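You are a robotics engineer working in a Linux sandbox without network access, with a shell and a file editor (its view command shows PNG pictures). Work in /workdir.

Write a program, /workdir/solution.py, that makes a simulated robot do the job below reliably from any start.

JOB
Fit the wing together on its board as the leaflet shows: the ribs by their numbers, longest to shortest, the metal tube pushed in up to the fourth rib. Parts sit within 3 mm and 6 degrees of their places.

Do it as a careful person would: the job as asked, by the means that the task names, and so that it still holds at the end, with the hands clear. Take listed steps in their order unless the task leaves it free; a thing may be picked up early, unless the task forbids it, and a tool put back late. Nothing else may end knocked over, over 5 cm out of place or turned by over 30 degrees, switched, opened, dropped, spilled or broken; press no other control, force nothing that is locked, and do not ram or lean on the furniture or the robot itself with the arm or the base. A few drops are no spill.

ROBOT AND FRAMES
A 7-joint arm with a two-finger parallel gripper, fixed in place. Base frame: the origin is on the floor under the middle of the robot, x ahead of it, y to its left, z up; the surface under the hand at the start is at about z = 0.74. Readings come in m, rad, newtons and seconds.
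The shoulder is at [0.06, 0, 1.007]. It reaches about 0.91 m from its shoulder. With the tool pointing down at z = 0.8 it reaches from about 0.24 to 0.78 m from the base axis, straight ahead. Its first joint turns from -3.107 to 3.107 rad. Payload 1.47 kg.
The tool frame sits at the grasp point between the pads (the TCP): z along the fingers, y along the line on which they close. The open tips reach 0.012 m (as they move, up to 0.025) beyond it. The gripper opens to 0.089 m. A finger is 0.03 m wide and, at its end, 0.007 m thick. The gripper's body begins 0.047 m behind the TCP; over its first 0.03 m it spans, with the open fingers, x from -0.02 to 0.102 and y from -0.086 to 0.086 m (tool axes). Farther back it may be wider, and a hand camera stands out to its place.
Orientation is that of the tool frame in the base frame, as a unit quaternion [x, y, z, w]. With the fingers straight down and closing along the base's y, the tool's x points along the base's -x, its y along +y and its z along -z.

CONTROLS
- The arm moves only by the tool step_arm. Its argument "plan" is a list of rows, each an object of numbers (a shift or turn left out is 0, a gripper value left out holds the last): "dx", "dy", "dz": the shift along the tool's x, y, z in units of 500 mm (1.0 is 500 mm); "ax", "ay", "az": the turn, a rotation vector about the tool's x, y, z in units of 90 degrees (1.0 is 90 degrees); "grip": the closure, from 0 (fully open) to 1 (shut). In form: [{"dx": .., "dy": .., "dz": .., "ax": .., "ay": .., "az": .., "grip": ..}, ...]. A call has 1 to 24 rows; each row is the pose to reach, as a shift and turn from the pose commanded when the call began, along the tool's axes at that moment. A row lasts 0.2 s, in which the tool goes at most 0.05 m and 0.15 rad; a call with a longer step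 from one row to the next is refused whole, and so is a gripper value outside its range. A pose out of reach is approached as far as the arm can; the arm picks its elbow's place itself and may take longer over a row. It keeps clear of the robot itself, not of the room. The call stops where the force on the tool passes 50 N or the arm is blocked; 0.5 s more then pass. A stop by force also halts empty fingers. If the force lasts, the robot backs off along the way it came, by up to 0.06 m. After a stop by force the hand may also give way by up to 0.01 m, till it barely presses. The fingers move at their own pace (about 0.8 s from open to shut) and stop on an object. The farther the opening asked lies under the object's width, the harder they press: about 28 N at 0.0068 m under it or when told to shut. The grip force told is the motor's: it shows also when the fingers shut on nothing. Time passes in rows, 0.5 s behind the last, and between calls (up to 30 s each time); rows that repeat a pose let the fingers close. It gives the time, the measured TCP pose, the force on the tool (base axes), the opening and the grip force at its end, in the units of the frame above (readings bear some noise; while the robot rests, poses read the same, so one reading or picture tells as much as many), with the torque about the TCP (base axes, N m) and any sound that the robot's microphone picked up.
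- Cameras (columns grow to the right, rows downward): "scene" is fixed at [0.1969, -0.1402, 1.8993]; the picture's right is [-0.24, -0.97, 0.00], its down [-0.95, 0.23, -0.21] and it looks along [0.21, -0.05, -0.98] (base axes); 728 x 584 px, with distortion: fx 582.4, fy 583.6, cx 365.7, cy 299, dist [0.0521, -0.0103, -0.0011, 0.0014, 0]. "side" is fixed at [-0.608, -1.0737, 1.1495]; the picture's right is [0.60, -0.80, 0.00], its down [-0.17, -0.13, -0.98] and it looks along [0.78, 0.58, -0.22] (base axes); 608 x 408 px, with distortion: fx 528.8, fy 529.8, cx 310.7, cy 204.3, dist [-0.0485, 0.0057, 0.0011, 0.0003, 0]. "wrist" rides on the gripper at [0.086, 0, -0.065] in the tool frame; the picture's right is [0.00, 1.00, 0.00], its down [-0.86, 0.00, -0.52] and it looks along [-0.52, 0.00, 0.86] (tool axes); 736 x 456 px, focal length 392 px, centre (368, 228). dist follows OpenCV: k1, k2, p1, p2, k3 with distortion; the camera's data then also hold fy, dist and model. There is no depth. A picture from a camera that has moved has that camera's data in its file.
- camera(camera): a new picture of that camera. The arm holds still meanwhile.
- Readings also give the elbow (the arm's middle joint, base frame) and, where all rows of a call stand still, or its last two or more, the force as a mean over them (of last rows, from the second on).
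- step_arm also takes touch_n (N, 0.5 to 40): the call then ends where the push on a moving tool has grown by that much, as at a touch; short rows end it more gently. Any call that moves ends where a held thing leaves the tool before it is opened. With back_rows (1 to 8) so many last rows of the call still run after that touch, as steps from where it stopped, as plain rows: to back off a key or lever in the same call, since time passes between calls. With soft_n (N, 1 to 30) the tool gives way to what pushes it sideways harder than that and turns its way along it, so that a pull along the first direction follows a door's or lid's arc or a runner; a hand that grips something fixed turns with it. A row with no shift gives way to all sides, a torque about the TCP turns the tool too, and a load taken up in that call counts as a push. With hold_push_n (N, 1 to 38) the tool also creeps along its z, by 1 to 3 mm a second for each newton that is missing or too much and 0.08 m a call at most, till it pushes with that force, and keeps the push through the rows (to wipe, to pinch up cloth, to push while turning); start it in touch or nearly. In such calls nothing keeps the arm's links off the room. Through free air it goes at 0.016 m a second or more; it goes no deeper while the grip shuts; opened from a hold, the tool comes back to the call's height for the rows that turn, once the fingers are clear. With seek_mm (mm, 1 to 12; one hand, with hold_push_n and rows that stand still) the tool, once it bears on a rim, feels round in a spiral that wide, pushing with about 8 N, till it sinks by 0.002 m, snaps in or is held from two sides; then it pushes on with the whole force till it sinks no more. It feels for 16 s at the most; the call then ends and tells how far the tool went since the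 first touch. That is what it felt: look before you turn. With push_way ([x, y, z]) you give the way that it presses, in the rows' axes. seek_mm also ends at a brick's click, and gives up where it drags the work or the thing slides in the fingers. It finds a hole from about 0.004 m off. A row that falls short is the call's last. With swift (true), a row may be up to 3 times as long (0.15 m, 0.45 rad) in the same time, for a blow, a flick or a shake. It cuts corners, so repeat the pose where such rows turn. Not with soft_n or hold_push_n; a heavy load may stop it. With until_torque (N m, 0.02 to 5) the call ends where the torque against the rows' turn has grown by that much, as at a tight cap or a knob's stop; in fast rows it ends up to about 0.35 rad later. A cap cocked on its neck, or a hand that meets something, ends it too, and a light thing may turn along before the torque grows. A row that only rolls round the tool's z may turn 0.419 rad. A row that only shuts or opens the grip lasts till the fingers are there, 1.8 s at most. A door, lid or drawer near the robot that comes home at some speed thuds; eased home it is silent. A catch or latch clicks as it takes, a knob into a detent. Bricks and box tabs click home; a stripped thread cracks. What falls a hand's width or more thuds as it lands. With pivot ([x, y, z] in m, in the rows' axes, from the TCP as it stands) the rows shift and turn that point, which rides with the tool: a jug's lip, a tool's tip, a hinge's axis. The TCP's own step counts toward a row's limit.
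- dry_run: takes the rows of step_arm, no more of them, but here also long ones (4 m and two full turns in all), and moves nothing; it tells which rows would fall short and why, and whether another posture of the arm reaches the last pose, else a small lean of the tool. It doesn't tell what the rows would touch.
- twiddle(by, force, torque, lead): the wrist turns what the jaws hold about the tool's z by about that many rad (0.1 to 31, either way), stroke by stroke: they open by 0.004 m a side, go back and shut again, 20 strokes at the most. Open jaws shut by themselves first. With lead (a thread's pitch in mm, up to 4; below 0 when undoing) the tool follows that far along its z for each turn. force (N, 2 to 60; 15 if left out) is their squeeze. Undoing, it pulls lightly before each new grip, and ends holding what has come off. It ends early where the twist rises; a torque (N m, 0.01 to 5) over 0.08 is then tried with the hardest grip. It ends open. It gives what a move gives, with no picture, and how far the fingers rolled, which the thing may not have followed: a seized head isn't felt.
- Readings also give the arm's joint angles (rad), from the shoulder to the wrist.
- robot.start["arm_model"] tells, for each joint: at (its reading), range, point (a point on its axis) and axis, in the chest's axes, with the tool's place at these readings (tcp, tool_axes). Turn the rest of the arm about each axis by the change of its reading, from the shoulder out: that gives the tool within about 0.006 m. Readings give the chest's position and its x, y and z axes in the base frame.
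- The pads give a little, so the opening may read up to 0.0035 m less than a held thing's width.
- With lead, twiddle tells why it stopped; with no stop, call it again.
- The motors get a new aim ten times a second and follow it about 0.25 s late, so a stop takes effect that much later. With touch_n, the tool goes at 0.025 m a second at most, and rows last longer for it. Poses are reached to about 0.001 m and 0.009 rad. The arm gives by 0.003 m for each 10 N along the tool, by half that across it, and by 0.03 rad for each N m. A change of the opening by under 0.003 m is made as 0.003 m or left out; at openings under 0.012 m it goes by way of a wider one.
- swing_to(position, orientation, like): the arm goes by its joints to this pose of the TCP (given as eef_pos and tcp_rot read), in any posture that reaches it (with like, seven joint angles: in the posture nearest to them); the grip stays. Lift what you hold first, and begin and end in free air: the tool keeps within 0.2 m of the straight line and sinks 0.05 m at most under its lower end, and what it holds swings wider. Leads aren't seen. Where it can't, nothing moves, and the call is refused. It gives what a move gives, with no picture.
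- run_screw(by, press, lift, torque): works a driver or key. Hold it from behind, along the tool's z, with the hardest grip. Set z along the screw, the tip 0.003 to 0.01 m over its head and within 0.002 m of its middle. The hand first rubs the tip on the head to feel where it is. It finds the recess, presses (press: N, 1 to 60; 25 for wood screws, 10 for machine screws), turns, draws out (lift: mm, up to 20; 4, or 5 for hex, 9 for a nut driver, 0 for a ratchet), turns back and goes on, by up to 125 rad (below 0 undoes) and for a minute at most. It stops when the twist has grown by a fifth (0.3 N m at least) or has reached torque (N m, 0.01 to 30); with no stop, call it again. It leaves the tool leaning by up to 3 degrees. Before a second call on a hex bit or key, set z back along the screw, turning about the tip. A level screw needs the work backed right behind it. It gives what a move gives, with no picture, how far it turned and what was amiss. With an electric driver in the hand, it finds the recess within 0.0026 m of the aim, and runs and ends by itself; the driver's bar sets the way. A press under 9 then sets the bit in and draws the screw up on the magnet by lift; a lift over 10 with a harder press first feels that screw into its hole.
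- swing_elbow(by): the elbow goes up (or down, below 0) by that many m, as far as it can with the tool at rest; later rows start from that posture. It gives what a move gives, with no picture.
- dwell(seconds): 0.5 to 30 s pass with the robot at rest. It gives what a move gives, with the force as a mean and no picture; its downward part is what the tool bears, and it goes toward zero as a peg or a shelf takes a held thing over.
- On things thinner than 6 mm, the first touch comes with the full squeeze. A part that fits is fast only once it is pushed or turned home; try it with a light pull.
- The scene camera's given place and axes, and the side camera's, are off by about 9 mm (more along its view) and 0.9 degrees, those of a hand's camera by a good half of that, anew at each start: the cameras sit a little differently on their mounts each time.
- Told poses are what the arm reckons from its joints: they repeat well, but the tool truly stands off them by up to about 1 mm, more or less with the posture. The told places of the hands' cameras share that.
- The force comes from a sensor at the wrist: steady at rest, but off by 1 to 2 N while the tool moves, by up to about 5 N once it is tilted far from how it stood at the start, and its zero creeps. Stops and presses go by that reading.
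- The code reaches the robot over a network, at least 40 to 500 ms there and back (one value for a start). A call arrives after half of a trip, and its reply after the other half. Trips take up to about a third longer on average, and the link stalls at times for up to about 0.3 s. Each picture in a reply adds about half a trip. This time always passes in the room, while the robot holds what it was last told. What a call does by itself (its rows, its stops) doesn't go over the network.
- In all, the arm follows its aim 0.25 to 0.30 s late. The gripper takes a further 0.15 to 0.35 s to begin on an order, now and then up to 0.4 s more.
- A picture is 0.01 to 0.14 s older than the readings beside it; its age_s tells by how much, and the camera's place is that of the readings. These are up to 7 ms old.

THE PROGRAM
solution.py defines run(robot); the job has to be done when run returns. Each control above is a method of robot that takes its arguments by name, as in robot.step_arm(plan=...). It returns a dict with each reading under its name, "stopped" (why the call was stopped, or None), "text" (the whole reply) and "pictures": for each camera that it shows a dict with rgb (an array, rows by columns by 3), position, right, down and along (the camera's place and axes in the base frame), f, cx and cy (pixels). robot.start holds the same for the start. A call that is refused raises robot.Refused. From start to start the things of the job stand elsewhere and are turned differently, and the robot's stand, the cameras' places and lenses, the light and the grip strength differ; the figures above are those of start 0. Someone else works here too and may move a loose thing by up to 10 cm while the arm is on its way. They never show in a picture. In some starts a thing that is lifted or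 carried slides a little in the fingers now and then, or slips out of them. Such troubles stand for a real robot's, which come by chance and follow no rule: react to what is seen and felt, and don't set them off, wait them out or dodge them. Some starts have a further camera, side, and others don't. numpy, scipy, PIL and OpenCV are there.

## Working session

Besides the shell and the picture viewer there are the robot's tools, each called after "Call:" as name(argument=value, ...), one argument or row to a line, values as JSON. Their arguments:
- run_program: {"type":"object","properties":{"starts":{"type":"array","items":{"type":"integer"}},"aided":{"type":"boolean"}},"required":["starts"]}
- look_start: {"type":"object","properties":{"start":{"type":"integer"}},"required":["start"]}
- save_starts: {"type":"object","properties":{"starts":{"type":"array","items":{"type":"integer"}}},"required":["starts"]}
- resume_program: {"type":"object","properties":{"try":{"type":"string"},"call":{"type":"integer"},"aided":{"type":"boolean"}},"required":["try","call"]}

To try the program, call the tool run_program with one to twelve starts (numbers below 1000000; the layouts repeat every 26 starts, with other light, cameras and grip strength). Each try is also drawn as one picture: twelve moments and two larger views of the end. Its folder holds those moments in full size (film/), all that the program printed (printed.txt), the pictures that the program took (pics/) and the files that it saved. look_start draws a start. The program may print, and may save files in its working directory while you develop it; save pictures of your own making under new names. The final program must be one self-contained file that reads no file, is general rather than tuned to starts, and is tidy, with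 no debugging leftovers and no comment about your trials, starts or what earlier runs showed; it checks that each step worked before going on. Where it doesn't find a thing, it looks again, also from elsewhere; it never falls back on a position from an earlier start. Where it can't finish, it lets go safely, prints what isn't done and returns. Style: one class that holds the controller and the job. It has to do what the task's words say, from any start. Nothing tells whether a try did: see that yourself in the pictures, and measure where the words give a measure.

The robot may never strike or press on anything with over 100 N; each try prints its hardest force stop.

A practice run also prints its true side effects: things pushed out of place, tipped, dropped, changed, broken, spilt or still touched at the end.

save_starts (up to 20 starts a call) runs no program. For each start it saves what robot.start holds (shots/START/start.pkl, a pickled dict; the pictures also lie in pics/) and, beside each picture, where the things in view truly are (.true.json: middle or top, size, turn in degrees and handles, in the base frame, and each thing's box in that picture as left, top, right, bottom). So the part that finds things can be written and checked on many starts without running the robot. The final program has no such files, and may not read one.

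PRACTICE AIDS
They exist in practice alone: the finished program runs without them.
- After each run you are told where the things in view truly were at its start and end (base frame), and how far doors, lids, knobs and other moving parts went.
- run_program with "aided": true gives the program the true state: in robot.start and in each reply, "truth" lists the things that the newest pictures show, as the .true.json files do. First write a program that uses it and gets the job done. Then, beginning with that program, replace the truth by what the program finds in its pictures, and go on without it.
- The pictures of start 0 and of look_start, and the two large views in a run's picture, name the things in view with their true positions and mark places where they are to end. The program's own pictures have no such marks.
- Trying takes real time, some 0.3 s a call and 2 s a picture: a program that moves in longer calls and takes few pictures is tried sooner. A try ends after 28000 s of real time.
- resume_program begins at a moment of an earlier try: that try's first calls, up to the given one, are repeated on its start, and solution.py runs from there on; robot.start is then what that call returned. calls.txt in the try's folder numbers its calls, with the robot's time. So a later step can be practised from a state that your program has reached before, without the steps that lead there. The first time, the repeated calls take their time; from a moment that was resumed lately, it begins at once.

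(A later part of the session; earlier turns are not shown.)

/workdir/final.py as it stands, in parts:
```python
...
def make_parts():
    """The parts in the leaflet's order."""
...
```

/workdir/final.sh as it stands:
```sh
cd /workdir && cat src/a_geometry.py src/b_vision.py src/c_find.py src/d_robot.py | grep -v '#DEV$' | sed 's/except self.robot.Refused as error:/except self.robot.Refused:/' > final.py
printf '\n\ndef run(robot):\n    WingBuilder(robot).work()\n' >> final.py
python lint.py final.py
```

```bash
cd /workdir; sh final.sh | tail -3; cp final.py solution.py; cp final.py final_v14.py; rm -rf src_v14; cp -r src src_v14; diff final_v13.py final_v14.py; grep -n "DEV\|open(\|pickle\|truth\|self.note\|self.trace" solution.py; python -c "import solution; print(solution.run, len(solution.make_parts()))"; grep -v "^   ~\|#pic\|board \[" runs/060_start187/log.txt | sed -n 10,34p | cut -c1-130
```

```text
unused top ['run']
WingBuilder missing [] unused ['__init__', 'work']
long lines []
284c284,286
<         if abs(roll) > 0.7:
---
>         if abs(roll) > 2.5:
>             posture.place = posture.place @ pose(y=4, roll=0.45)
>         elif abs(roll) > 0.7:
309c311
<                       7, (max(0, 10 - 3 * i), -6), (90, -90, 50, -50, 25, -25))
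---
>                       7, (max(0, 10 - 3 * i), -6), (90, -90, 50, -50, 25, -25, 180))
880c882
< def crowding(view, part, place):
---
> def crowding(view, part, place, known_free):
888c890
<         shares[spot] = 1 - (is_table(colours) | is_paper(colours, view.white)).mean()
---
>         shares[spot] = 1 - (is_table(colours) | is_paper(colours, view.white) | known_free(points)).mean()
1239a1242,1249
>     def over_rack(self, points):
>         """Which points lie well above the rack's bare floor, between its rows of pegs and clear of the ribs in it."""
>         if self.rack is None:
>             return np.zeros(len(points), bool)
>         x, y, _ = apply(inverse(self.rack), points).T
>         taken = [(inverse(self.rack) @ rib.pose)[0, 3] for rib in self.parts if rib.kind == 'rib' and rib.pose is not None]
>         return (points[:, 2] > RACK_Z + 3) & (abs(x) < 125) & (abs(y) < 31) & (abs(x[:, None] - taken) > 4).all(1)
> 
1303c1313
<                 found.crowding = crowding(above, found, found.pose)
---
>                 found.crowding = crowding(above, found, found.pose, self.over_rack)
1330c1340
<                 found.crowding = {} if found is part else crowding(views[0], found, found.pose)
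---
>                 found.crowding = {} if found is part else crowding(views[0], found, found.pose, self.over_rack)
1343,1344c1353,1355
<         rolls = (0, 0.05, 0.1) + ((0.2, 0.3) if on_table or part.kind == 'tube' else ())
<         if part.width > 20:
---
>         on_pegs = part.material == 'face' and self.over_rack(part.pose[None, :3, 3])[0]
>         rolls = (0, 0.05, 0.1) + ((0.2, 0.3) if on_table or on_pegs or part.kind == 'tube' else ())
>         if part.width > 20 and not on_pegs:
1346c1357,1359
<         leans = (0, 0.17, 0.35, 0.5, 0.65) if part.kind == 'rib' else (0, 0.17, -0.15, 0.35, -0.3)
---
>         leans = (0, 0.17, 0.35) if part.kind == 'rib' else (0, 0.17, -0.15, 0.35, -0.3)
>         if part.kind == 'rib' or part.kind == 'tip' and part.blocked:
>             leans += (0.5, 0.65)
1356c1369
<             grip = hand((spot, middle, tips), turn, lean) @ pose(z=-fingertip(width))
---
>             grip = hand((spot, middle, tips - 2 * on_pegs), turn, lean) @ pose(z=-fingertip(width))
1358a1372
>             cost += 10 * (lean != 0 and abs(spot - 15 * np.sign(lean) * np.cos(turn)) > part.length / 2)
1367c1381,1382
<         return grip, inverse(part.pose) @ tool, width
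---
>         reach = inverse(part.pose) @ tool
>         return reach if on_pegs else grip, reach, width
1436c1451
<         balanced = abs(inverse(self.held)[0, 3] - part.balance) <= 12
---
>         balanced = abs(inverse(self.held)[0, 3] - part.balance) <= 12 and abs(self.held[2, 1]) < 0.03
<function run at 0x7f511cbb6e80> 15
[825] ===== rib 6
[831] guesses [(1.79, array([681., 171.])), (1.44, array([814.,  50.])), (1.67, array([754., 174.])), (1.69, array([672.,  83.])),
[851] identified rib 6 25 [685.2 166.7 734.4] ypr[48.3  4.1 -2.7] 0.42
[869] identified rib 6 -25 [677.4  74.8 748. ] ypr[-42.2   0.2 -13.3] 0.36
[888] identified rib 6 25 [761.1 170.9 737.3] ypr[-42.2   1.2   7.4] 0.35
[906] identified rib 6 -25 [735.9  22.5 749.4] ypr[-42.2  -0.1  -7.3] 0.41
[924] identified rib 6 180 [532.3 288.8 769.4] ypr[44.4 -7.7 -0.4] 0.71
[924] grip 0.0 [ 6.3  0.  33. ] ypr[  0.   0. 180.] [533.6 290.1 802.9] ypr[ 44.4  -7.7 180. ] 4.0
[933] hover [ 0.6 -0.3  0.7  0.   0.  -0.5] 121
[943] in hand [ 0.07 -0.09  0.    0.   -0.   -0.74] 44
[948] lowered [ 0.5 -0.7 -1.8  3.5  3.6 -0.9]
[951] TROUBLE rib 6 it had fallen over and is laid down again
[954] ===== rib 6
[961] guesses [(1.81, array([543., 284.])), (1.81, array([682., 170.])), (1.44, array([816.,  50.])), (1.69, array([673.,  83.])),
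[982] identified rib 6 -90 [535.7 282.8 772.5] ypr[40.4 -1.8  0.4] 0.91
[982] grip 0.0 [ 6.3 -0.1 24. ] ypr[  0.   0. 180.] [540.  286.3 796.7] ypr[ 40.4  -1.8 180. ] 22.3
[990] hover [ 0.1  0.   0.7  0.  -0.  -0.8] 164
[1012] tipped 103 3.9
[1021] in hand [-0.19  0.13  0.   -0.   -0.    1.18] 42
[1025] lowered [ 0.6  0.4 -6.7 -3.4  3.6 -3.4]
[1033] inspected rib 6 [-0.  -0.2  4.1 -0.  -3.   0.3] 61 4.3
[1038] inspected rib 6 [-0.  -0.2  4.1 -0.   3.6 -0.5] 72 4.3
[1038] TROUBLE rib 6 it does not sit in its place
[1041] ===== rib 6
[1047] guesses [(1.81, array([669., 156.])), (1.42, array([815.,  52.])), (1.68, array([753., 174.])), (1.7, array([671.,  84.])),
```

Call:
run_program(
  starts=[188,189,190,191,192,193,194,195,196,197,198,199],
)

```text
start 188: the program ran to its end; ended at 833 s after 561 calls; force stops 0; side effects: none; picture: runs/062_start188/film.png
truly, at the start (base frame, m): main spar middle [0.5, -0.25, 0.759], turned -2.0 degrees; rear spar middle [0.499, -0.282, 0.758], turned -2.0 degrees; leading edge middle [0.495, -0.345, 0.759], turned -2.0 degrees; trailing edge middle [0.494, -0.385, 0.756], turned -2.0 degrees; carbon spar middle [0.497, -0.313, 0.756], turned -2.0 degrees; joiner tube middle [0.493, -0.426, 0.756], turned -2.0 degrees; plywood rib middle [0.445, 0.392, 0.757], turned -111.0 degrees; plywood rib middle [0.417, 0.319, 0.757], turned -111.0 degrees; plywood rib middle [0.463, 0.441, 0.756], turned -111.0 degrees; plywood rib middle [0.398, 0.271, 0.756], turned -111.0 degrees; plywood rib middle [0.435, 0.368, 0.756], turned -111.0 degrees; plywood rib middle [0.454, 0.416, 0.755], turned -111.0 degrees; plywood rib middle [0.408, 0.295, 0.755], turned -111.0 degrees; plywood rib middle [0.426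, 0.343, 0.754], turned -111.0 degrees; wing tip block middle [0.489, 0.568, 0.748], turned 84.0 degrees; rib rack middle [0.431, 0.356, 0.745], turned -111.0 degrees
truly, at the end (base frame, m): main spar middle [0.465, 0.003, 0.767], turned -90.0 degrees; rear spar middle [0.397, 0.003, 0.766], turned -87.0 degrees; leading edge middle [0.508, 0.005, 0.767], turned -92.0 degrees; trailing edge middle [0.354, 0.005, 0.764], turned -84.0 degrees; carbon spar middle [0.485, 0.004, 0.777], turned -90.0 degrees; joiner tube middle [0.438, 0.113, 0.772], turned -90.0 degrees; plywood rib middle [0.43, 0.158, 0.773], turned -90.0 degrees; plywood rib middle [0.431, 0.114, 0.773], turned -90.0 degrees; plywood rib middle [0.432, 0.07, 0.772], turned -90.0 degrees; plywood rib middle [0.433, 0.026, 0.772], turned -90.0 degrees; plywood rib middle [0.435, -0.018, 0.772], turned -90.0 degrees; plywood rib middle [0.436, -0.062, 0.771], turned -90.0 degrees; plywood rib middle [0.438, -0.106, 0.771], turned -90.0 degrees; plywood rib middle [0.439, -0.15, 0.77], turned -90.0 degrees; wing tip block middle [0.439, -0.167, 0.768], turned -90.0 degrees; building board middle [0.425, 0.0, 0.753], turned -90.0 degrees
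The wing is assembled.

start 189: the program ran to its end; ended at 1034 s after 573 calls; force stops 0; side effects: none; picture: runs/062_start189/film.png
truly, at the start (base frame, m): main spar middle [0.641, 0.243, 0.747], turned 43.0 degrees; rear spar middle [0.597, 0.113, 0.758], turned 47.0 degrees; leading edge middle [0.643, 0.07, 0.759], turned 47.0 degrees; trailing edge middle [0.672, 0.043, 0.756], turned 47.0 degrees; carbon spar middle [0.619, 0.092, 0.756], turned 47.0 degrees; joiner tube middle [0.702, 0.015, 0.756], turned 47.0 degrees; plywood rib middle [0.106, 0.657, 0.757], turned -39.0 degrees; plywood rib middle [0.166, 0.608, 0.757], turned -39.0 degrees; plywood rib middle [0.066, 0.69, 0.756], turned -39.0 degrees; plywood rib middle [0.207, 0.575, 0.756], turned -39.0 degrees; plywood rib middle [0.126, 0.64, 0.756], turned -39.0 degrees; plywood rib middle [0.086, 0.673, 0.755], turned -39.0 degrees; plywood rib middle [0.187, 0.591, 0.755], turned -39.0 degrees; plywood rib middle [0.146, 0.624, 0.754], turned -39.0 degrees; wing tip block middle [-0.073, 0.636, 0.748], turned 42.0 degrees; building board middle [0.336, 0.336, 0.753], turned -45.0 degrees
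truly, at the end (base frame, m): main spar middle [0.362, 0.367, 0.767], turned -45.0 degrees; rear spar middle [0.314, 0.319, 0.766], turned -42.0 degrees; leading edge middle [0.391, 0.398, 0.767], turned -47.0 degrees; trailing edge middle [0.282, 0.29, 0.764], turned -39.0 degrees; carbon spar middle [0.374, 0.383, 0.777], turned -45.0 degrees; joiner tube middle [0.265, 0.426, 0.772], turned -45.0 degrees; plywood rib middle [0.227, 0.452, 0.773], turned -45.0 degrees; plywood rib middle [0.26, 0.421, 0.773], turned -45.0 degrees; plywood rib middle [0.292, 0.391, 0.772], turned -45.0 degrees; plywood rib middle [0.324, 0.361, 0.772], turned -45.0 degrees; plywood rib middle [0.355, 0.331, 0.772], turned -45.0 degrees; plywood rib middle [0.388, 0.301, 0.771], turned -45.0 degrees; plywood rib middle [0.42, 0.27, 0.771], turned -45.0 degrees; plywood rib middle [0.452, 0.24, 0.77], turned -45.0 degrees; wing tip block middle [0.464, 0.228, 0.768], turned -45.0 degrees; building board middle [0.336, 0.336, 0.753], turned -45.0 degrees
The wing is assembled.

start 190: the program ran to its end; ended at 807 s after 583 calls; force stops 0; side effects: none; picture: runs/062_start190/film.png
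truly, at the start (base frame, m): main spar middle [0.604, 0.241, 0.755], turned -132.0 degrees; rear spar middle [0.725, -0.025, 0.746], turned 50.0 degrees; leading edge middle [0.658, 0.128, 0.759], turned 44.0 degrees; trailing edge middle [0.686, 0.1, 0.756], turned 44.0 degrees; carbon spar middle [0.636, 0.151, 0.756], turned 44.0 degrees; joiner tube middle [0.715, 0.071, 0.756], turned 44.0 degrees; plywood rib middle [0.108, 0.712, 0.757], turned -70.0 degrees; plywood rib middle [0.135, 0.639, 0.757], turned -70.0 degrees; plywood rib middle [0.09, 0.761, 0.756], turned -70.0 degrees; plywood rib middle [0.153, 0.59, 0.756], turned -70.0 degrees; plywood rib middle [0.117, 0.688, 0.756], turned -70.0 degrees; plywood rib middle [0.099, 0.737, 0.755], turned -70.0 degrees; plywood rib middle [0.144, 0.615, 0.755], turned -70.0 degrees; plywood rib middle [0.126, 0.663, 0.754], turned -70.0 degrees; wing tip block middle [0.014, 0.537, 0.748], turned -169.0 degrees; building board middle [0.336, 0.336, 0.753], turned -45.0 degrees
truly, at the end (base frame, m): main spar middle [0.362, 0.366, 0.767], turned -45.0 degrees; rear spar middle [0.314, 0.319, 0.766], turned -42.0 degrees; leading edge middle [0.391, 0.398, 0.767], turned -47.0 degrees; trailing edge middle [0.282, 0.289, 0.764], turned -39.0 degrees; carbon spar middle [0.375, 0.381, 0.777], turned -45.0 degrees; joiner tube middle [0.265, 0.425, 0.772], turned -45.0 degrees; plywood rib middle [0.227, 0.451, 0.773], turned -45.0 degrees; plywood rib middle [0.259, 0.421, 0.773], turned -45.0 degrees; plywood rib middle [0.291, 0.391, 0.772], turned -45.0 degrees; plywood rib middle [0.323, 0.36, 0.772], turned -45.0 degrees; plywood rib middle [0.355, 0.33, 0.772], turned -45.0 degrees; plywood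 rib middle [0.387, 0.3, 0.771], turned -45.0 degrees; plywood rib middle [0.419, 0.27, 0.771], turned -45.0 degrees; plywood rib middle [0.451, 0.24, 0.77], turned -45.0 degrees; wing tip block middle [0.463, 0.228, 0.768], turned -45.0 degrees; building board middle [0.336, 0.336, 0.753], turned -45.0 degrees
The wing is assembled.

start 191: the program ran to its end; ended at 980 s after 579 calls; force stops 0; side effects: none; picture: runs/062_start191/film.png
truly, at the start (base frame, m): main spar middle [0.545, 0.236, 0.759], turned 46.0 degrees; rear spar middle [0.568, 0.214, 0.758], turned 46.0 degrees; leading edge middle [0.612, 0.17, 0.759], turned 46.0 degrees; trailing edge middle [0.641, 0.142, 0.756], turned 46.0 degrees; carbon spar middle [0.589, 0.192, 0.756], turned 46.0 degrees; joiner tube middle [0.67, 0.113, 0.756], turned 46.0 degrees; plywood rib middle [0.061, 0.722, 0.757], turned -55.0 degrees; plywood rib middle [0.106, 0.658, 0.757], turned -55.0 degrees; plywood rib middle [0.03, 0.765, 0.756], turned -55.0 degrees; plywood rib middle [0.136, 0.616, 0.756], turned -55.0 degrees; plywood rib middle [0.076, 0.701, 0.756], turned -55.0 degrees; plywood rib middle [0.045, 0.743, 0.755], turned -55.0 degrees; plywood rib middle [0.121, 0.637, 0.755], turned -55.0 degrees; plywood rib middle [0.091, 0.68, 0.754], turned -55.0 degrees; wing tip block middle [0.038, 0.538, 0.748], turned -123.0 degrees; building board middle [0.336, 0.407, 0.753], turned -45.0 degrees
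truly, at the end (base frame, m): main spar middle [0.361, 0.437, 0.767], turned -45.0 degrees; rear spar middle [0.314, 0.389, 0.766], turned -42.0 degrees; leading edge middle [0.391, 0.469, 0.767], turned -47.0 degrees; trailing edge middle [0.282, 0.36, 0.764], turned -39.0 degrees; carbon spar middle [0.374, 0.452, 0.777], turned -45.0 degrees; joiner tube middle [0.265, 0.496, 0.772], turned -45.0 degrees; plywood rib middle [0.227, 0.522, 0.773], turned -45.0 degrees; plywood rib middle [0.259, 0.492, 0.773], turned -45.0 degrees; plywood rib middle [0.291, 0.461, 0.772], turned -45.0 degrees; plywood rib middle [0.323, 0.431, 0.772], turned -45.0 degrees; plywood rib middle [0.355, 0.401, 0.772], turned -45.0 degrees; plywood rib middle [0.387, 0.371, 0.771], turned -45.0 degrees; plywood rib middle [0.419, 0.341, 0.771], turned -45.0 degrees; plywood rib middle [0.451, 0.31, 0.77], turned -45.0 degrees; wing tip block middle [0.463, 0.299, 0.768], turned -45.0 degrees; building board middle [0.336, 0.407, 0.753], turned -45.0 degrees
The wing is assembled.

start 192: the program ran to its end; ended at 1141 s after 635 calls; force stops 0; side effects: none; picture: runs/062_start192/film.png
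truly, at the start (base frame, m): main spar middle [0.437, -0.406, 0.759], turned 0.0 degrees; rear spar middle [0.437, -0.438, 0.758], turned 0.0 degrees; leading edge middle [0.49, -0.66, 0.747], turned 167.0 degrees; trailing edge middle [0.436, -0.541, 0.756], turned 0.0 degrees; carbon spar middle [0.436, -0.469, 0.756], turned 0.0 degrees; joiner tube middle [0.435, -0.582, 0.756], turned 0.0 degrees; plywood rib middle [0.409, 0.288, 0.757], turned -87.0 degrees; plywood rib middle [0.413, 0.21, 0.757], turned -87.0 degrees; plywood rib middle [0.406, 0.34, 0.756], turned -87.0 degrees; plywood rib middle [0.416, 0.158, 0.756], turned -87.0 degrees; plywood rib middle [0.41, 0.262, 0.756], turned -87.0 degrees; plywood rib middle [0.407, 0.314, 0.755], turned -87.0 degrees; plywood rib middle [0.414, 0.184, 0.755], turned -87.0 degrees; plywood rib middle [0.411, 0.236, 0.754], turned -87.0 degrees; wing tip block middle [0.541, 0.339, 0.748], turned -13.0 degrees; building board middle [0.425, -0.15, 0.753], turned -90.0 degrees
truly, at the end (base frame, m): main spar middle [0.464, -0.147, 0.767], turned -90.0 degrees; rear spar middle [0.396, -0.146, 0.766], turned -87.0 degrees; leading edge middle [0.418, -0.147, 0.777], turned 2.0 degrees; trailing edge middle [0.436, -0.541, 0.756], turned 0.0 degrees; carbon spar middle [0.436, -0.469, 0.756], turned 0.0 degrees; joiner tube middle [0.435, -0.582, 0.756], turned 0.0 degrees; plywood rib middle [0.409, 0.288, 0.757], turned -87.0 degrees; plywood rib middle [0.413, 0.21, 0.757], turned -87.0 degrees; plywood rib middle [0.406, 0.34, 0.756], turned -87.0 degrees; plywood rib middle [0.416, 0.158, 0.756], turned -87.0 degrees; plywood rib middle [0.41, 0.262, 0.756], turned -87.0 degrees; plywood rib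 middle [0.407, 0.314, 0.755], turned -87.0 degrees; plywood rib middle [0.414, 0.184, 0.755], turned -87.0 degrees; plywood rib middle [0.411, 0.236, 0.754], turned -87.0 degrees; wing tip block middle [0.541, 0.339, 0.748], turned -13.0 degrees; building board middle [0.424, -0.15, 0.753], turned -90.0 degrees
leading edge: it does not sit in its place
leading edge: it had fallen over and is laid down again
leading edge: it had fallen over and is laid down again
leading edge: it had fallen over and is laid down again
leading edge: it had fallen over and is laid down again
leading edge: it slipped out of the fingers
leading edge: it had fallen over and is laid down again
leading edge: it had fallen over and is laid down again
leading edge: it slipped out of the fingers
leading edge: it had fallen over and is laid down again
leading edge: it had fallen over and is laid down again
leading edge: it had fallen over and is laid down again
leading edge: the hand did not get to the board
leading edge: the hand did not get to the board
Stopped: the leading edge could not be fitted.
Not done: leading edge, trailing edge, rib 1, rib 2, rib 3, rib 4, rib 5, rib 6, rib 7, rib 8, carbon spar, tip block, tube

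start 193: the program ran to its end; ended at 1044 s after 594 calls; force stops 0; side effects: none; picture: runs/062_start193/film.png
truly, at the start (base frame, m): main spar middle [0.421, -0.297, 0.759], turned -1.0 degrees; rear spar middle [0.421, -0.329, 0.758], turned -1.0 degrees; leading edge middle [0.419, -0.392, 0.759], turned -1.0 degrees; trailing edge middle [0.419, -0.432, 0.756], turned -1.0 degrees; carbon spar middle [0.419, -0.36, 0.756], turned -1.0 degrees; joiner tube middle [0.418, -0.473, 0.756], turned -1.0 degrees; plywood rib middle [0.487, 0.345, 0.757], turned -97.0 degrees; plywood rib middle [0.477, 0.268, 0.757], turned -97.0 degrees; plywood rib middle [0.494, 0.397, 0.756], turned -97.0 degrees; plywood rib middle [0.471, 0.216, 0.756], turned -97.0 degrees; plywood rib middle [0.484, 0.319, 0.756], turned -97.0 degrees; plywood rib middle [0.49, 0.371, 0.755], turned -97.0 degrees; plywood rib middle [0.474, 0.242, 0.755], turned -97.0 degrees; plywood rib middle [0.481, 0.293, 0.754], turned -97.0 degrees; wing tip block middle [0.343, 0.328, 0.748], turned -8.0 degrees; strip rest middle [0.419, -0.384, 0.748], turned -91.0 degrees
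truly, at the end (base frame, m): main spar middle [0.465, -0.046, 0.767], turned -90.0 degrees; rear spar middle [0.398, -0.046, 0.766], turned -87.0 degrees; leading edge middle [0.508, -0.045, 0.767], turned -92.0 degrees; trailing edge middle [0.355, -0.046, 0.764], turned -84.0 degrees; carbon spar middle [0.485, -0.045, 0.777], turned -90.0 degrees; joiner tube middle [0.438, 0.064, 0.772], turned 90.0 degrees; plywood rib middle [0.43, 0.108, 0.773], turned -90.0 degrees; plywood rib middle [0.431, 0.065, 0.773], turned -90.0 degrees; plywood rib middle [0.432, 0.021, 0.772], turned -90.0 degrees; plywood rib middle [0.434, -0.024, 0.772], turned -90.0 degrees; plywood rib middle [0.435, -0.067, 0.772], turned -90.0 degrees; plywood rib middle [0.436, -0.111, 0.771], turned -90.0 degrees; plywood rib middle [0.438, -0.155, 0.771], turned -90.0 degrees; plywood rib middle [0.439, -0.199, 0.77], turned -90.0 degrees; wing tip block middle [0.439, -0.217, 0.768], turned -89.0 degrees; building board middle [0.425, -0.05, 0.753], turned -90.0 degrees
The wing is assembled.

start 194: the program ran to its end; ended at 1165 s after 701 calls; force stops 0; side effects: none; picture: runs/062_start194/film.png
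truly, at the start (base frame, m): main spar middle [0.484, -0.355, 0.759], turned -1.0 degrees; rear spar middle [0.484, -0.387, 0.758], turned -1.0 degrees; leading edge middle [0.429, -0.636, 0.747], turned -22.0 degrees; trailing edge middle [0.482, -0.49, 0.756], turned -1.0 degrees; carbon spar middle [0.483, -0.418, 0.756], turned -1.0 degrees; joiner tube middle [0.481, -0.531, 0.756], turned -1.0 degrees; plywood rib middle [0.488, 0.317, 0.757], turned -60.0 degrees; plywood rib middle [0.527, 0.249, 0.757], turned -60.0 degrees; plywood rib middle [0.462, 0.362, 0.756], turned -60.0 degrees; plywood rib middle [0.552, 0.204, 0.756], turned -60.0 degrees; plywood rib middle [0.501, 0.294, 0.756], turned -60.0 degrees; plywood rib middle [0.475, 0.34, 0.755], turned -60.0 degrees; plywood rib middle [0.539, 0.227, 0.755], turned -60.0 degrees; plywood rib middle [0.514, 0.272, 0.754], turned -60.0 degrees; wing tip block middle [0.347, 0.197, 0.748], turned -144.0 degrees; building board middle [0.425, -0.1, 0.753], turned -90.0 degrees
truly, at the end (base frame, m): main spar middle [0.465, -0.097, 0.767], turned -90.0 degrees; rear spar middle [0.397, -0.097, 0.766], turned -87.0 degrees; leading edge middle [0.508, -0.096, 0.767], turned -92.0 degrees; trailing edge middle [0.354, -0.096, 0.764], turned -84.0 degrees; carbon spar middle [0.485, -0.096, 0.777], turned -90.0 degrees; joiner tube middle [0.438, 0.013, 0.772], turned -90.0 degrees; plywood rib middle [0.43, 0.058, 0.773], turned -90.0 degrees; plywood rib middle [0.432, 0.014, 0.773], turned -90.0 degrees; plywood rib middle [0.433, -0.03, 0.772], turned -90.0 degrees; plywood rib middle [0.434, -0.074, 0.772], turned -90.0 degrees; plywood rib middle [0.435, -0.118, 0.772], turned -90.0 degrees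; plywood rib middle [0.436, -0.162, 0.771], turned -90.0 degrees; plywood rib middle [0.437, -0.206, 0.771], turned -90.0 degrees; plywood rib middle [0.439, -0.25, 0.77], turned -90.0 degrees; wing tip block middle [0.439, -0.267, 0.768], turned -90.0 degrees; building board middle [0.425, -0.1, 0.753], turned -90.0 degrees
rib 4: it slipped out of the fingers
rib 4: it had fallen over and is laid down again
tip block: it is no longer where it was seen
The wing is assembled.

start 195: the program ran to its end; ended at 1051 s after 690 calls; force stops 0; side effects: none; picture: runs/062_start195/film.png
truly, at the start (base frame, m): main spar middle [0.727, 0.171, 0.759], turned 34.0 degrees; rear spar middle [0.744, 0.144, 0.758], turned 34.0 degrees; leading edge middle [0.778, 0.091, 0.759], turned 34.0 degrees; trailing edge middle [0.8, 0.057, 0.756], turned 34.0 degrees; carbon spar middle [0.761, 0.117, 0.756], turned 34.0 degrees; joiner tube middle [0.823, 0.024, 0.756], turned 34.0 degrees; plywood rib middle [0.253, 0.657, 0.757], turned -37.0 degrees; plywood rib middle [0.316, 0.611, 0.757], turned -37.0 degrees; plywood rib middle [0.211, 0.688, 0.756], turned -37.0 degrees; plywood rib middle [0.357, 0.58, 0.756], turned -37.0 degrees; plywood rib middle [0.274, 0.642, 0.756], turned -37.0 degrees; plywood rib middle [0.232, 0.673, 0.755], turned -37.0 degrees; plywood rib middle [0.336, 0.595, 0.755], turned -37.0 degrees; plywood rib middle [0.295, 0.626, 0.754], turned -37.0 degrees; wing tip block middle [0.159, 0.555, 0.748], turned 37.0 degrees; building board middle [0.442, 0.301, 0.753], turned -45.0 degrees
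truly, at the end (base frame, m): main spar middle [0.468, 0.331, 0.767], turned -45.0 degrees; rear spar middle [0.42, 0.284, 0.766], turned -42.0 degrees; leading edge middle [0.497, 0.363, 0.767], turned -47.0 degrees; trailing edge middle [0.388, 0.254, 0.764], turned -39.0 degrees; carbon spar middle [0.48, 0.346, 0.777], turned -45.0 degrees; joiner tube middle [0.371, 0.39, 0.772], turned -45.0 degrees; plywood rib middle [0.333, 0.416, 0.773], turned -45.0 degrees; plywood rib middle [0.365, 0.386, 0.773], turned -45.0 degrees; plywood rib middle [0.397, 0.356, 0.772], turned -45.0 degrees; plywood rib middle [0.429, 0.325, 0.772], turned -45.0 degrees; plywood rib middle [0.461, 0.295, 0.772], turned -45.0 degrees; plywood rib middle [0.493, 0.265, 0.771], turned -45.0 degrees; plywood rib middle [0.525, 0.235, 0.771], turned -45.0 degrees; plywood rib middle [0.557, 0.204, 0.77], turned -45.0 degrees; wing tip block middle [0.57, 0.192, 0.768], turned -45.0 degrees; building board middle [0.442, 0.301, 0.753], turned -45.0 degrees
rib 7: it slipped out of the fingers
rib 7: it had fallen over and is laid down again
The wing is assembled.

start 196: the program ran to its end; ended at 902 s after 574 calls; force stops 0; side effects: none; picture: runs/062_start196/film.png
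truly, at the start (base frame, m): main spar middle [0.517, -0.195, 0.759], turned 1.0 degrees; rear spar middle [0.517, -0.227, 0.758], turned 1.0 degrees; leading edge middle [0.518, -0.29, 0.759], turned 1.0 degrees; trailing edge middle [0.519, -0.33, 0.756], turned 1.0 degrees; carbon spar middle [0.517, -0.258, 0.756], turned 1.0 degrees; joiner tube middle [0.519, -0.371, 0.756], turned 1.0 degrees; plywood rib middle [0.572, 0.457, 0.757], turned -97.0 degrees; plywood rib middle [0.562, 0.38, 0.757], turned -97.0 degrees; plywood rib middle [0.578, 0.509, 0.756], turned -97.0 degrees; plywood rib middle [0.556, 0.328, 0.756], turned -97.0 degrees; plywood rib middle [0.568, 0.432, 0.756], turned -97.0 degrees; plywood rib middle [0.575, 0.483, 0.755], turned -97.0 degrees; plywood rib middle [0.559, 0.354, 0.755], turned -97.0 degrees; plywood rib middle [0.565, 0.406, 0.754], turned -97.0 degrees; wing tip block middle [0.314, 0.374, 0.748], turned 168.0 degrees; building board middle [0.425, 0.05, 0.753], turned -90.0 degrees
truly, at the end (base frame, m): main spar middle [0.465, 0.053, 0.767], turned -90.0 degrees; rear spar middle [0.398, 0.053, 0.766], turned -87.0 degrees; leading edge middle [0.508, 0.055, 0.767], turned -92.0 degrees; trailing edge middle [0.355, 0.054, 0.764], turned -84.0 degrees; carbon spar middle [0.485, 0.055, 0.777], turned -90.0 degrees; joiner tube middle [0.438, 0.164, 0.772], turned -90.0 degrees; plywood rib middle [0.43, 0.208, 0.773], turned -90.0 degrees; plywood rib middle [0.431, 0.164, 0.773], turned -90.0 degrees; plywood rib middle [0.432, 0.12, 0.772], turned -90.0 degrees; plywood rib middle [0.434, 0.076, 0.772], turned -90.0 degrees; plywood rib middle [0.436, 0.032, 0.772], turned -90.0 degrees; plywood rib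 middle [0.437, -0.012, 0.771], turned -90.0 degrees; plywood rib middle [0.438, -0.056, 0.771], turned -90.0 degrees; plywood rib middle [0.44, -0.1, 0.77], turned -90.0 degrees; wing tip block middle [0.439, -0.117, 0.768], turned -90.0 degrees; building board middle [0.425, 0.05, 0.753], turned -90.0 degrees
The wing is assembled.

start 197: the program ran to its end; ended at 867 s after 580 calls; force stops 0; side effects: none; picture: runs/062_start197/film.png
truly, at the start (base frame, m): main spar middle [0.521, -0.407, 0.759], turned -23.0 degrees; rear spar middle [0.508, -0.436, 0.758], turned -23.0 degrees; leading edge middle [0.483, -0.494, 0.759], turned -23.0 degrees; trailing edge middle [0.467, -0.531, 0.756], turned -23.0 degrees; carbon spar middle [0.495, -0.464, 0.756], turned -23.0 degrees; joiner tube middle [0.452, -0.568, 0.756], turned -23.0 degrees; plywood rib middle [0.526, 0.322, 0.757], turned -88.0 degrees; plywood rib middle [0.529, 0.245, 0.757], turned -88.0 degrees; plywood rib middle [0.524, 0.374, 0.756], turned -88.0 degrees; plywood rib middle [0.531, 0.193, 0.756], turned -88.0 degrees; plywood rib middle [0.527, 0.297, 0.756], turned -88.0 degrees; plywood rib middle [0.525, 0.348, 0.755], turned -88.0 degrees; plywood rib middle [0.53, 0.219, 0.755], turned -88.0 degrees; plywood rib middle [0.528, 0.271, 0.754], turned -88.0 degrees; wing tip block middle [0.319, 0.259, 0.748], turned 164.0 degrees; rib rack middle [0.528, 0.284, 0.745], turned -88.0 degrees
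truly, at the end (base frame, m): main spar middle [0.465, -0.097, 0.767], turned -90.0 degrees; rear spar middle [0.398, -0.097, 0.766], turned -87.0 degrees; leading edge middle [0.508, -0.095, 0.767], turned -92.0 degrees; trailing edge middle [0.354, -0.095, 0.764], turned -84.0 degrees; carbon spar middle [0.485, -0.096, 0.777], turned -90.0 degrees; joiner tube middle [0.438, 0.013, 0.772], turned -90.0 degrees; plywood rib middle [0.43, 0.058, 0.773], turned -90.0 degrees; plywood rib middle [0.431, 0.014, 0.773], turned -90.0 degrees; plywood rib middle [0.433, -0.03, 0.772], turned -90.0 degrees; plywood rib middle [0.434, -0.074, 0.772], turned -90.0 degrees; plywood rib middle [0.435, -0.118, 0.772], turned -90.0 degrees; plywood rib middle [0.436, -0.162, 0.771], turned -90.0 degrees; plywood rib middle [0.438, -0.205, 0.771], turned -90.0 degrees; plywood rib middle [0.439, -0.25, 0.77], turned -90.0 degrees; wing tip block middle [0.439, -0.267, 0.768], turned -90.0 degrees; building board middle [0.425, -0.1, 0.753], turned -90.0 degrees
The wing is assembled.

start 198: the program ran to its end; ended at 900 s after 596 calls; force stops 0; side effects: none; picture: runs/062_start198/film.png
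truly, at the start (base frame, m): main spar middle [0.606, 0.095, 0.759], turned 46.0 degrees; rear spar middle [0.605, 0.052, 0.759], turned 50.0 degrees; leading edge middle [0.673, 0.028, 0.759], turned 46.0 degrees; trailing edge middle [0.702, 0.0, 0.756], turned 46.0 degrees; carbon spar middle [0.65, 0.05, 0.756], turned 46.0 degrees; joiner tube middle [0.731, -0.028, 0.756], turned 46.0 degrees; plywood rib middle [0.276, 0.688, 0.757], turned -81.0 degrees; plywood rib middle [0.287, 0.611, 0.757], turned -81.0 degrees; plywood rib middle [0.268, 0.74, 0.756], turned -81.0 degrees; plywood rib middle [0.295, 0.56, 0.756], turned -81.0 degrees; plywood rib middle [0.279, 0.662, 0.756], turned -81.0 degrees; plywood rib middle [0.272, 0.714, 0.755], turned -81.0 degrees; plywood rib middle [0.291, 0.585, 0.755], turned -81.0 degrees; plywood rib middle [0.283, 0.637, 0.754], turned -81.0 degrees; wing tip block middle [0.163, 0.453, 0.748], turned 56.0 degrees; building board middle [0.407, 0.265, 0.753], turned -45.0 degrees
truly, at the end (base frame, m): main spar middle [0.432, 0.296, 0.767], turned -45.0 degrees; rear spar middle [0.384, 0.248, 0.766], turned -42.0 degrees; leading edge middle [0.461, 0.328, 0.767], turned -47.0 degrees; trailing edge middle [0.353, 0.219, 0.764], turned -39.0 degrees; carbon spar middle [0.446, 0.311, 0.777], turned -45.0 degrees; joiner tube middle [0.336, 0.355, 0.772], turned -45.0 degrees; plywood rib middle [0.298, 0.381, 0.773], turned -45.0 degrees; plywood rib middle [0.33, 0.351, 0.773], turned -45.0 degrees; plywood rib middle [0.362, 0.32, 0.772], turned -45.0 degrees; plywood rib middle [0.394, 0.29, 0.772], turned -45.0 degrees; plywood rib middle [0.426, 0.26, 0.772], turned -45.0 degrees; plywood rib middle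 [0.458, 0.23, 0.771], turned -45.0 degrees; plywood rib middle [0.49, 0.2, 0.771], turned -45.0 degrees; plywood rib middle [0.522, 0.17, 0.77], turned -45.0 degrees; wing tip block middle [0.535, 0.157, 0.768], turned -45.0 degrees; building board middle [0.407, 0.265, 0.753], turned -45.0 degrees
The wing is assembled.

start 199: the program ran to its end; ended at 1007 s after 586 calls; force stops 0; side effects: none; picture: runs/062_start199/film.png
truly, at the start (base frame, m): main spar middle [0.525, -0.29, 0.759], turned 1.0 degrees; rear spar middle [0.526, -0.322, 0.758], turned 1.0 degrees; leading edge middle [0.526, -0.385, 0.759], turned 1.0 degrees; trailing edge middle [0.527, -0.425, 0.756], turned 1.0 degrees; carbon spar middle [0.526, -0.353, 0.756], turned 1.0 degrees; joiner tube middle [0.528, -0.466, 0.756], turned 1.0 degrees; plywood rib middle [0.618, 0.397, 0.757], turned -118.0 degrees; plywood rib middle [0.581, 0.328, 0.757], turned -118.0 degrees; plywood rib middle [0.643, 0.442, 0.756], turned -118.0 degrees; plywood rib middle [0.556, 0.282, 0.756], turned -118.0 degrees; plywood rib middle [0.606, 0.374, 0.756], turned -118.0 degrees; plywood rib middle [0.63, 0.42, 0.755], turned -118.0 degrees; plywood rib middle [0.568, 0.305, 0.755], turned -118.0 degrees; plywood rib middle [0.593, 0.351, 0.754], turned -118.0 degrees; wing tip block middle [0.409, 0.37, 0.748], turned -73.0 degrees; building board middle [0.425, 0.0, 0.753], turned -90.0 degrees
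truly, at the end (base frame, m): main spar middle [0.465, 0.003, 0.767], turned -90.0 degrees; rear spar middle [0.397, 0.003, 0.766], turned -87.0 degrees; leading edge middle [0.508, 0.005, 0.767], turned -92.0 degrees; trailing edge middle [0.355, 0.005, 0.764], turned -84.0 degrees; carbon spar middle [0.485, 0.005, 0.777], turned -90.0 degrees; joiner tube middle [0.437, 0.113, 0.772], turned -90.0 degrees; plywood rib middle [0.43, 0.158, 0.773], turned -90.0 degrees; plywood rib middle [0.431, 0.114, 0.773], turned -90.0 degrees; plywood rib middle [0.432, 0.07, 0.772], turned -90.0 degrees; plywood rib middle [0.434, 0.026, 0.772], turned -90.0 degrees; plywood rib middle [0.435, -0.018, 0.772], turned -90.0 degrees; plywood rib middle [0.436, -0.062, 0.771], turned -90.0 degrees; plywood rib middle [0.438, -0.106, 0.771], turned -90.0 degrees; plywood rib middle [0.439, -0.15, 0.77], turned -90.0 degrees; wing tip block middle [0.439, -0.167, 0.768], turned -90.0 degrees; building board middle [0.425, 0.0, 0.753], turned -90.0 degrees
The wing is assembled.
```

```bash
cd /workdir && cmp solution.py final_v14.py && echo same && python -c "import ast;ast.parse(open('solution.py').read());print('parses')" && ls runs/062_start192 && tail -40 runs/062_start192/printed.txt
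```

```text
same
parses
calls.txt
film
film.png
pics
printed.txt
solution.py
leading edge: it does not sit in its place
leading edge: it had fallen over and is laid down again
leading edge: it had fallen over and is laid down again
leading edge: it had fallen over and is laid down again
leading edge: it had fallen over and is laid down again
leading edge: it slipped out of the fingers
leading edge: it had fallen over and is laid down again
leading edge: it had fallen over and is laid down again
leading edge: it slipped out of the fingers
leading edge: it had fallen over and is laid down again
leading edge: it had fallen over and is laid down again
leading edge: it had fallen over and is laid down again
leading edge: the hand did not get to the board
leading edge: the hand did not get to the board
Stopped: the leading edge could not be fitted.
Not done: leading edge, trailing edge, rib 1, rib 2, rib 3, rib 4, rib 5, rib 6, rib 7, rib 8, carbon spar, tip block, tube
```

View /workdir/runs/062_start192/film.png

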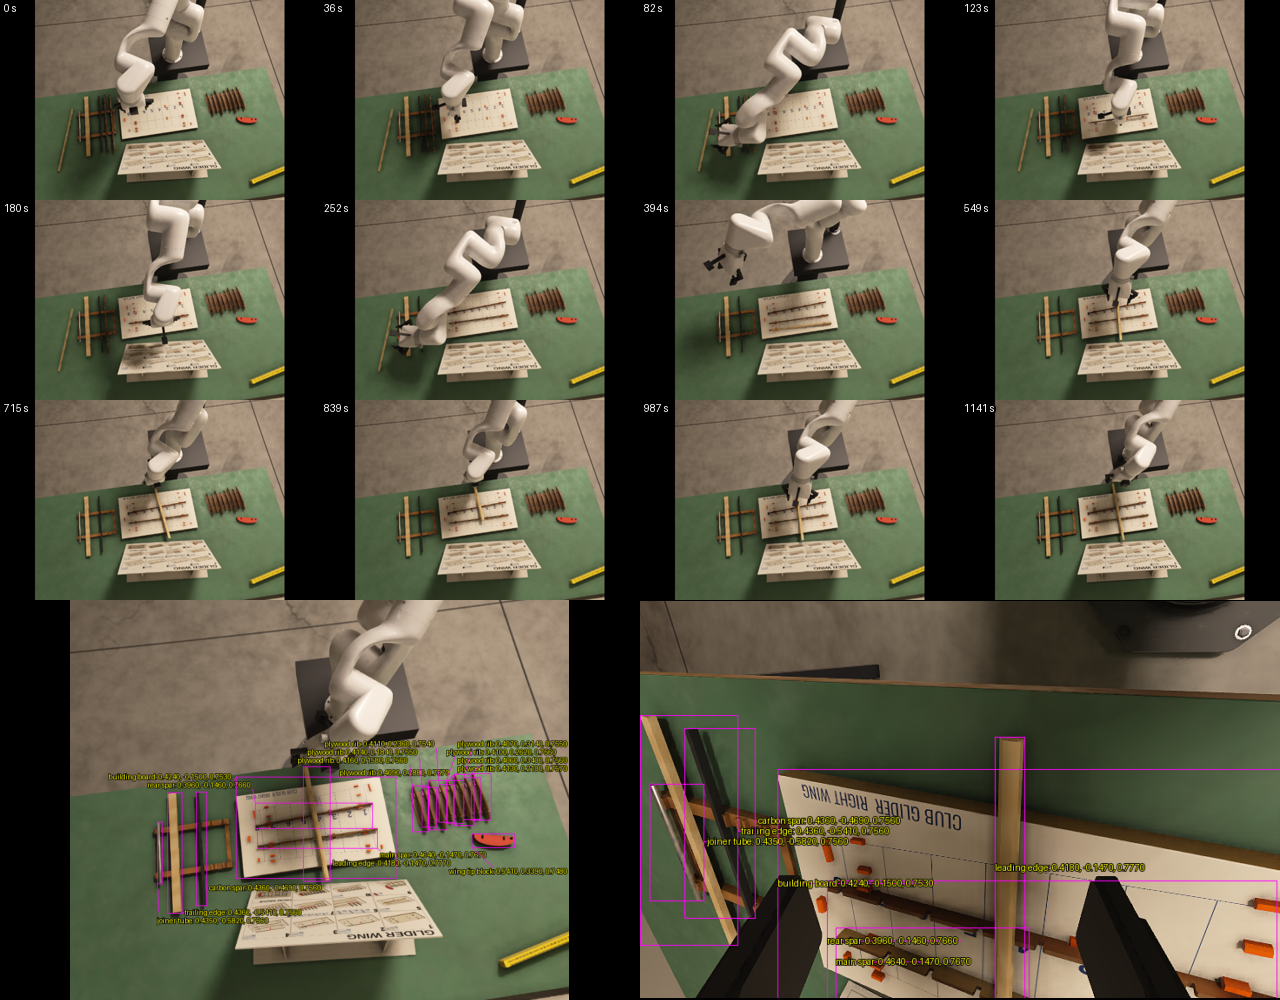

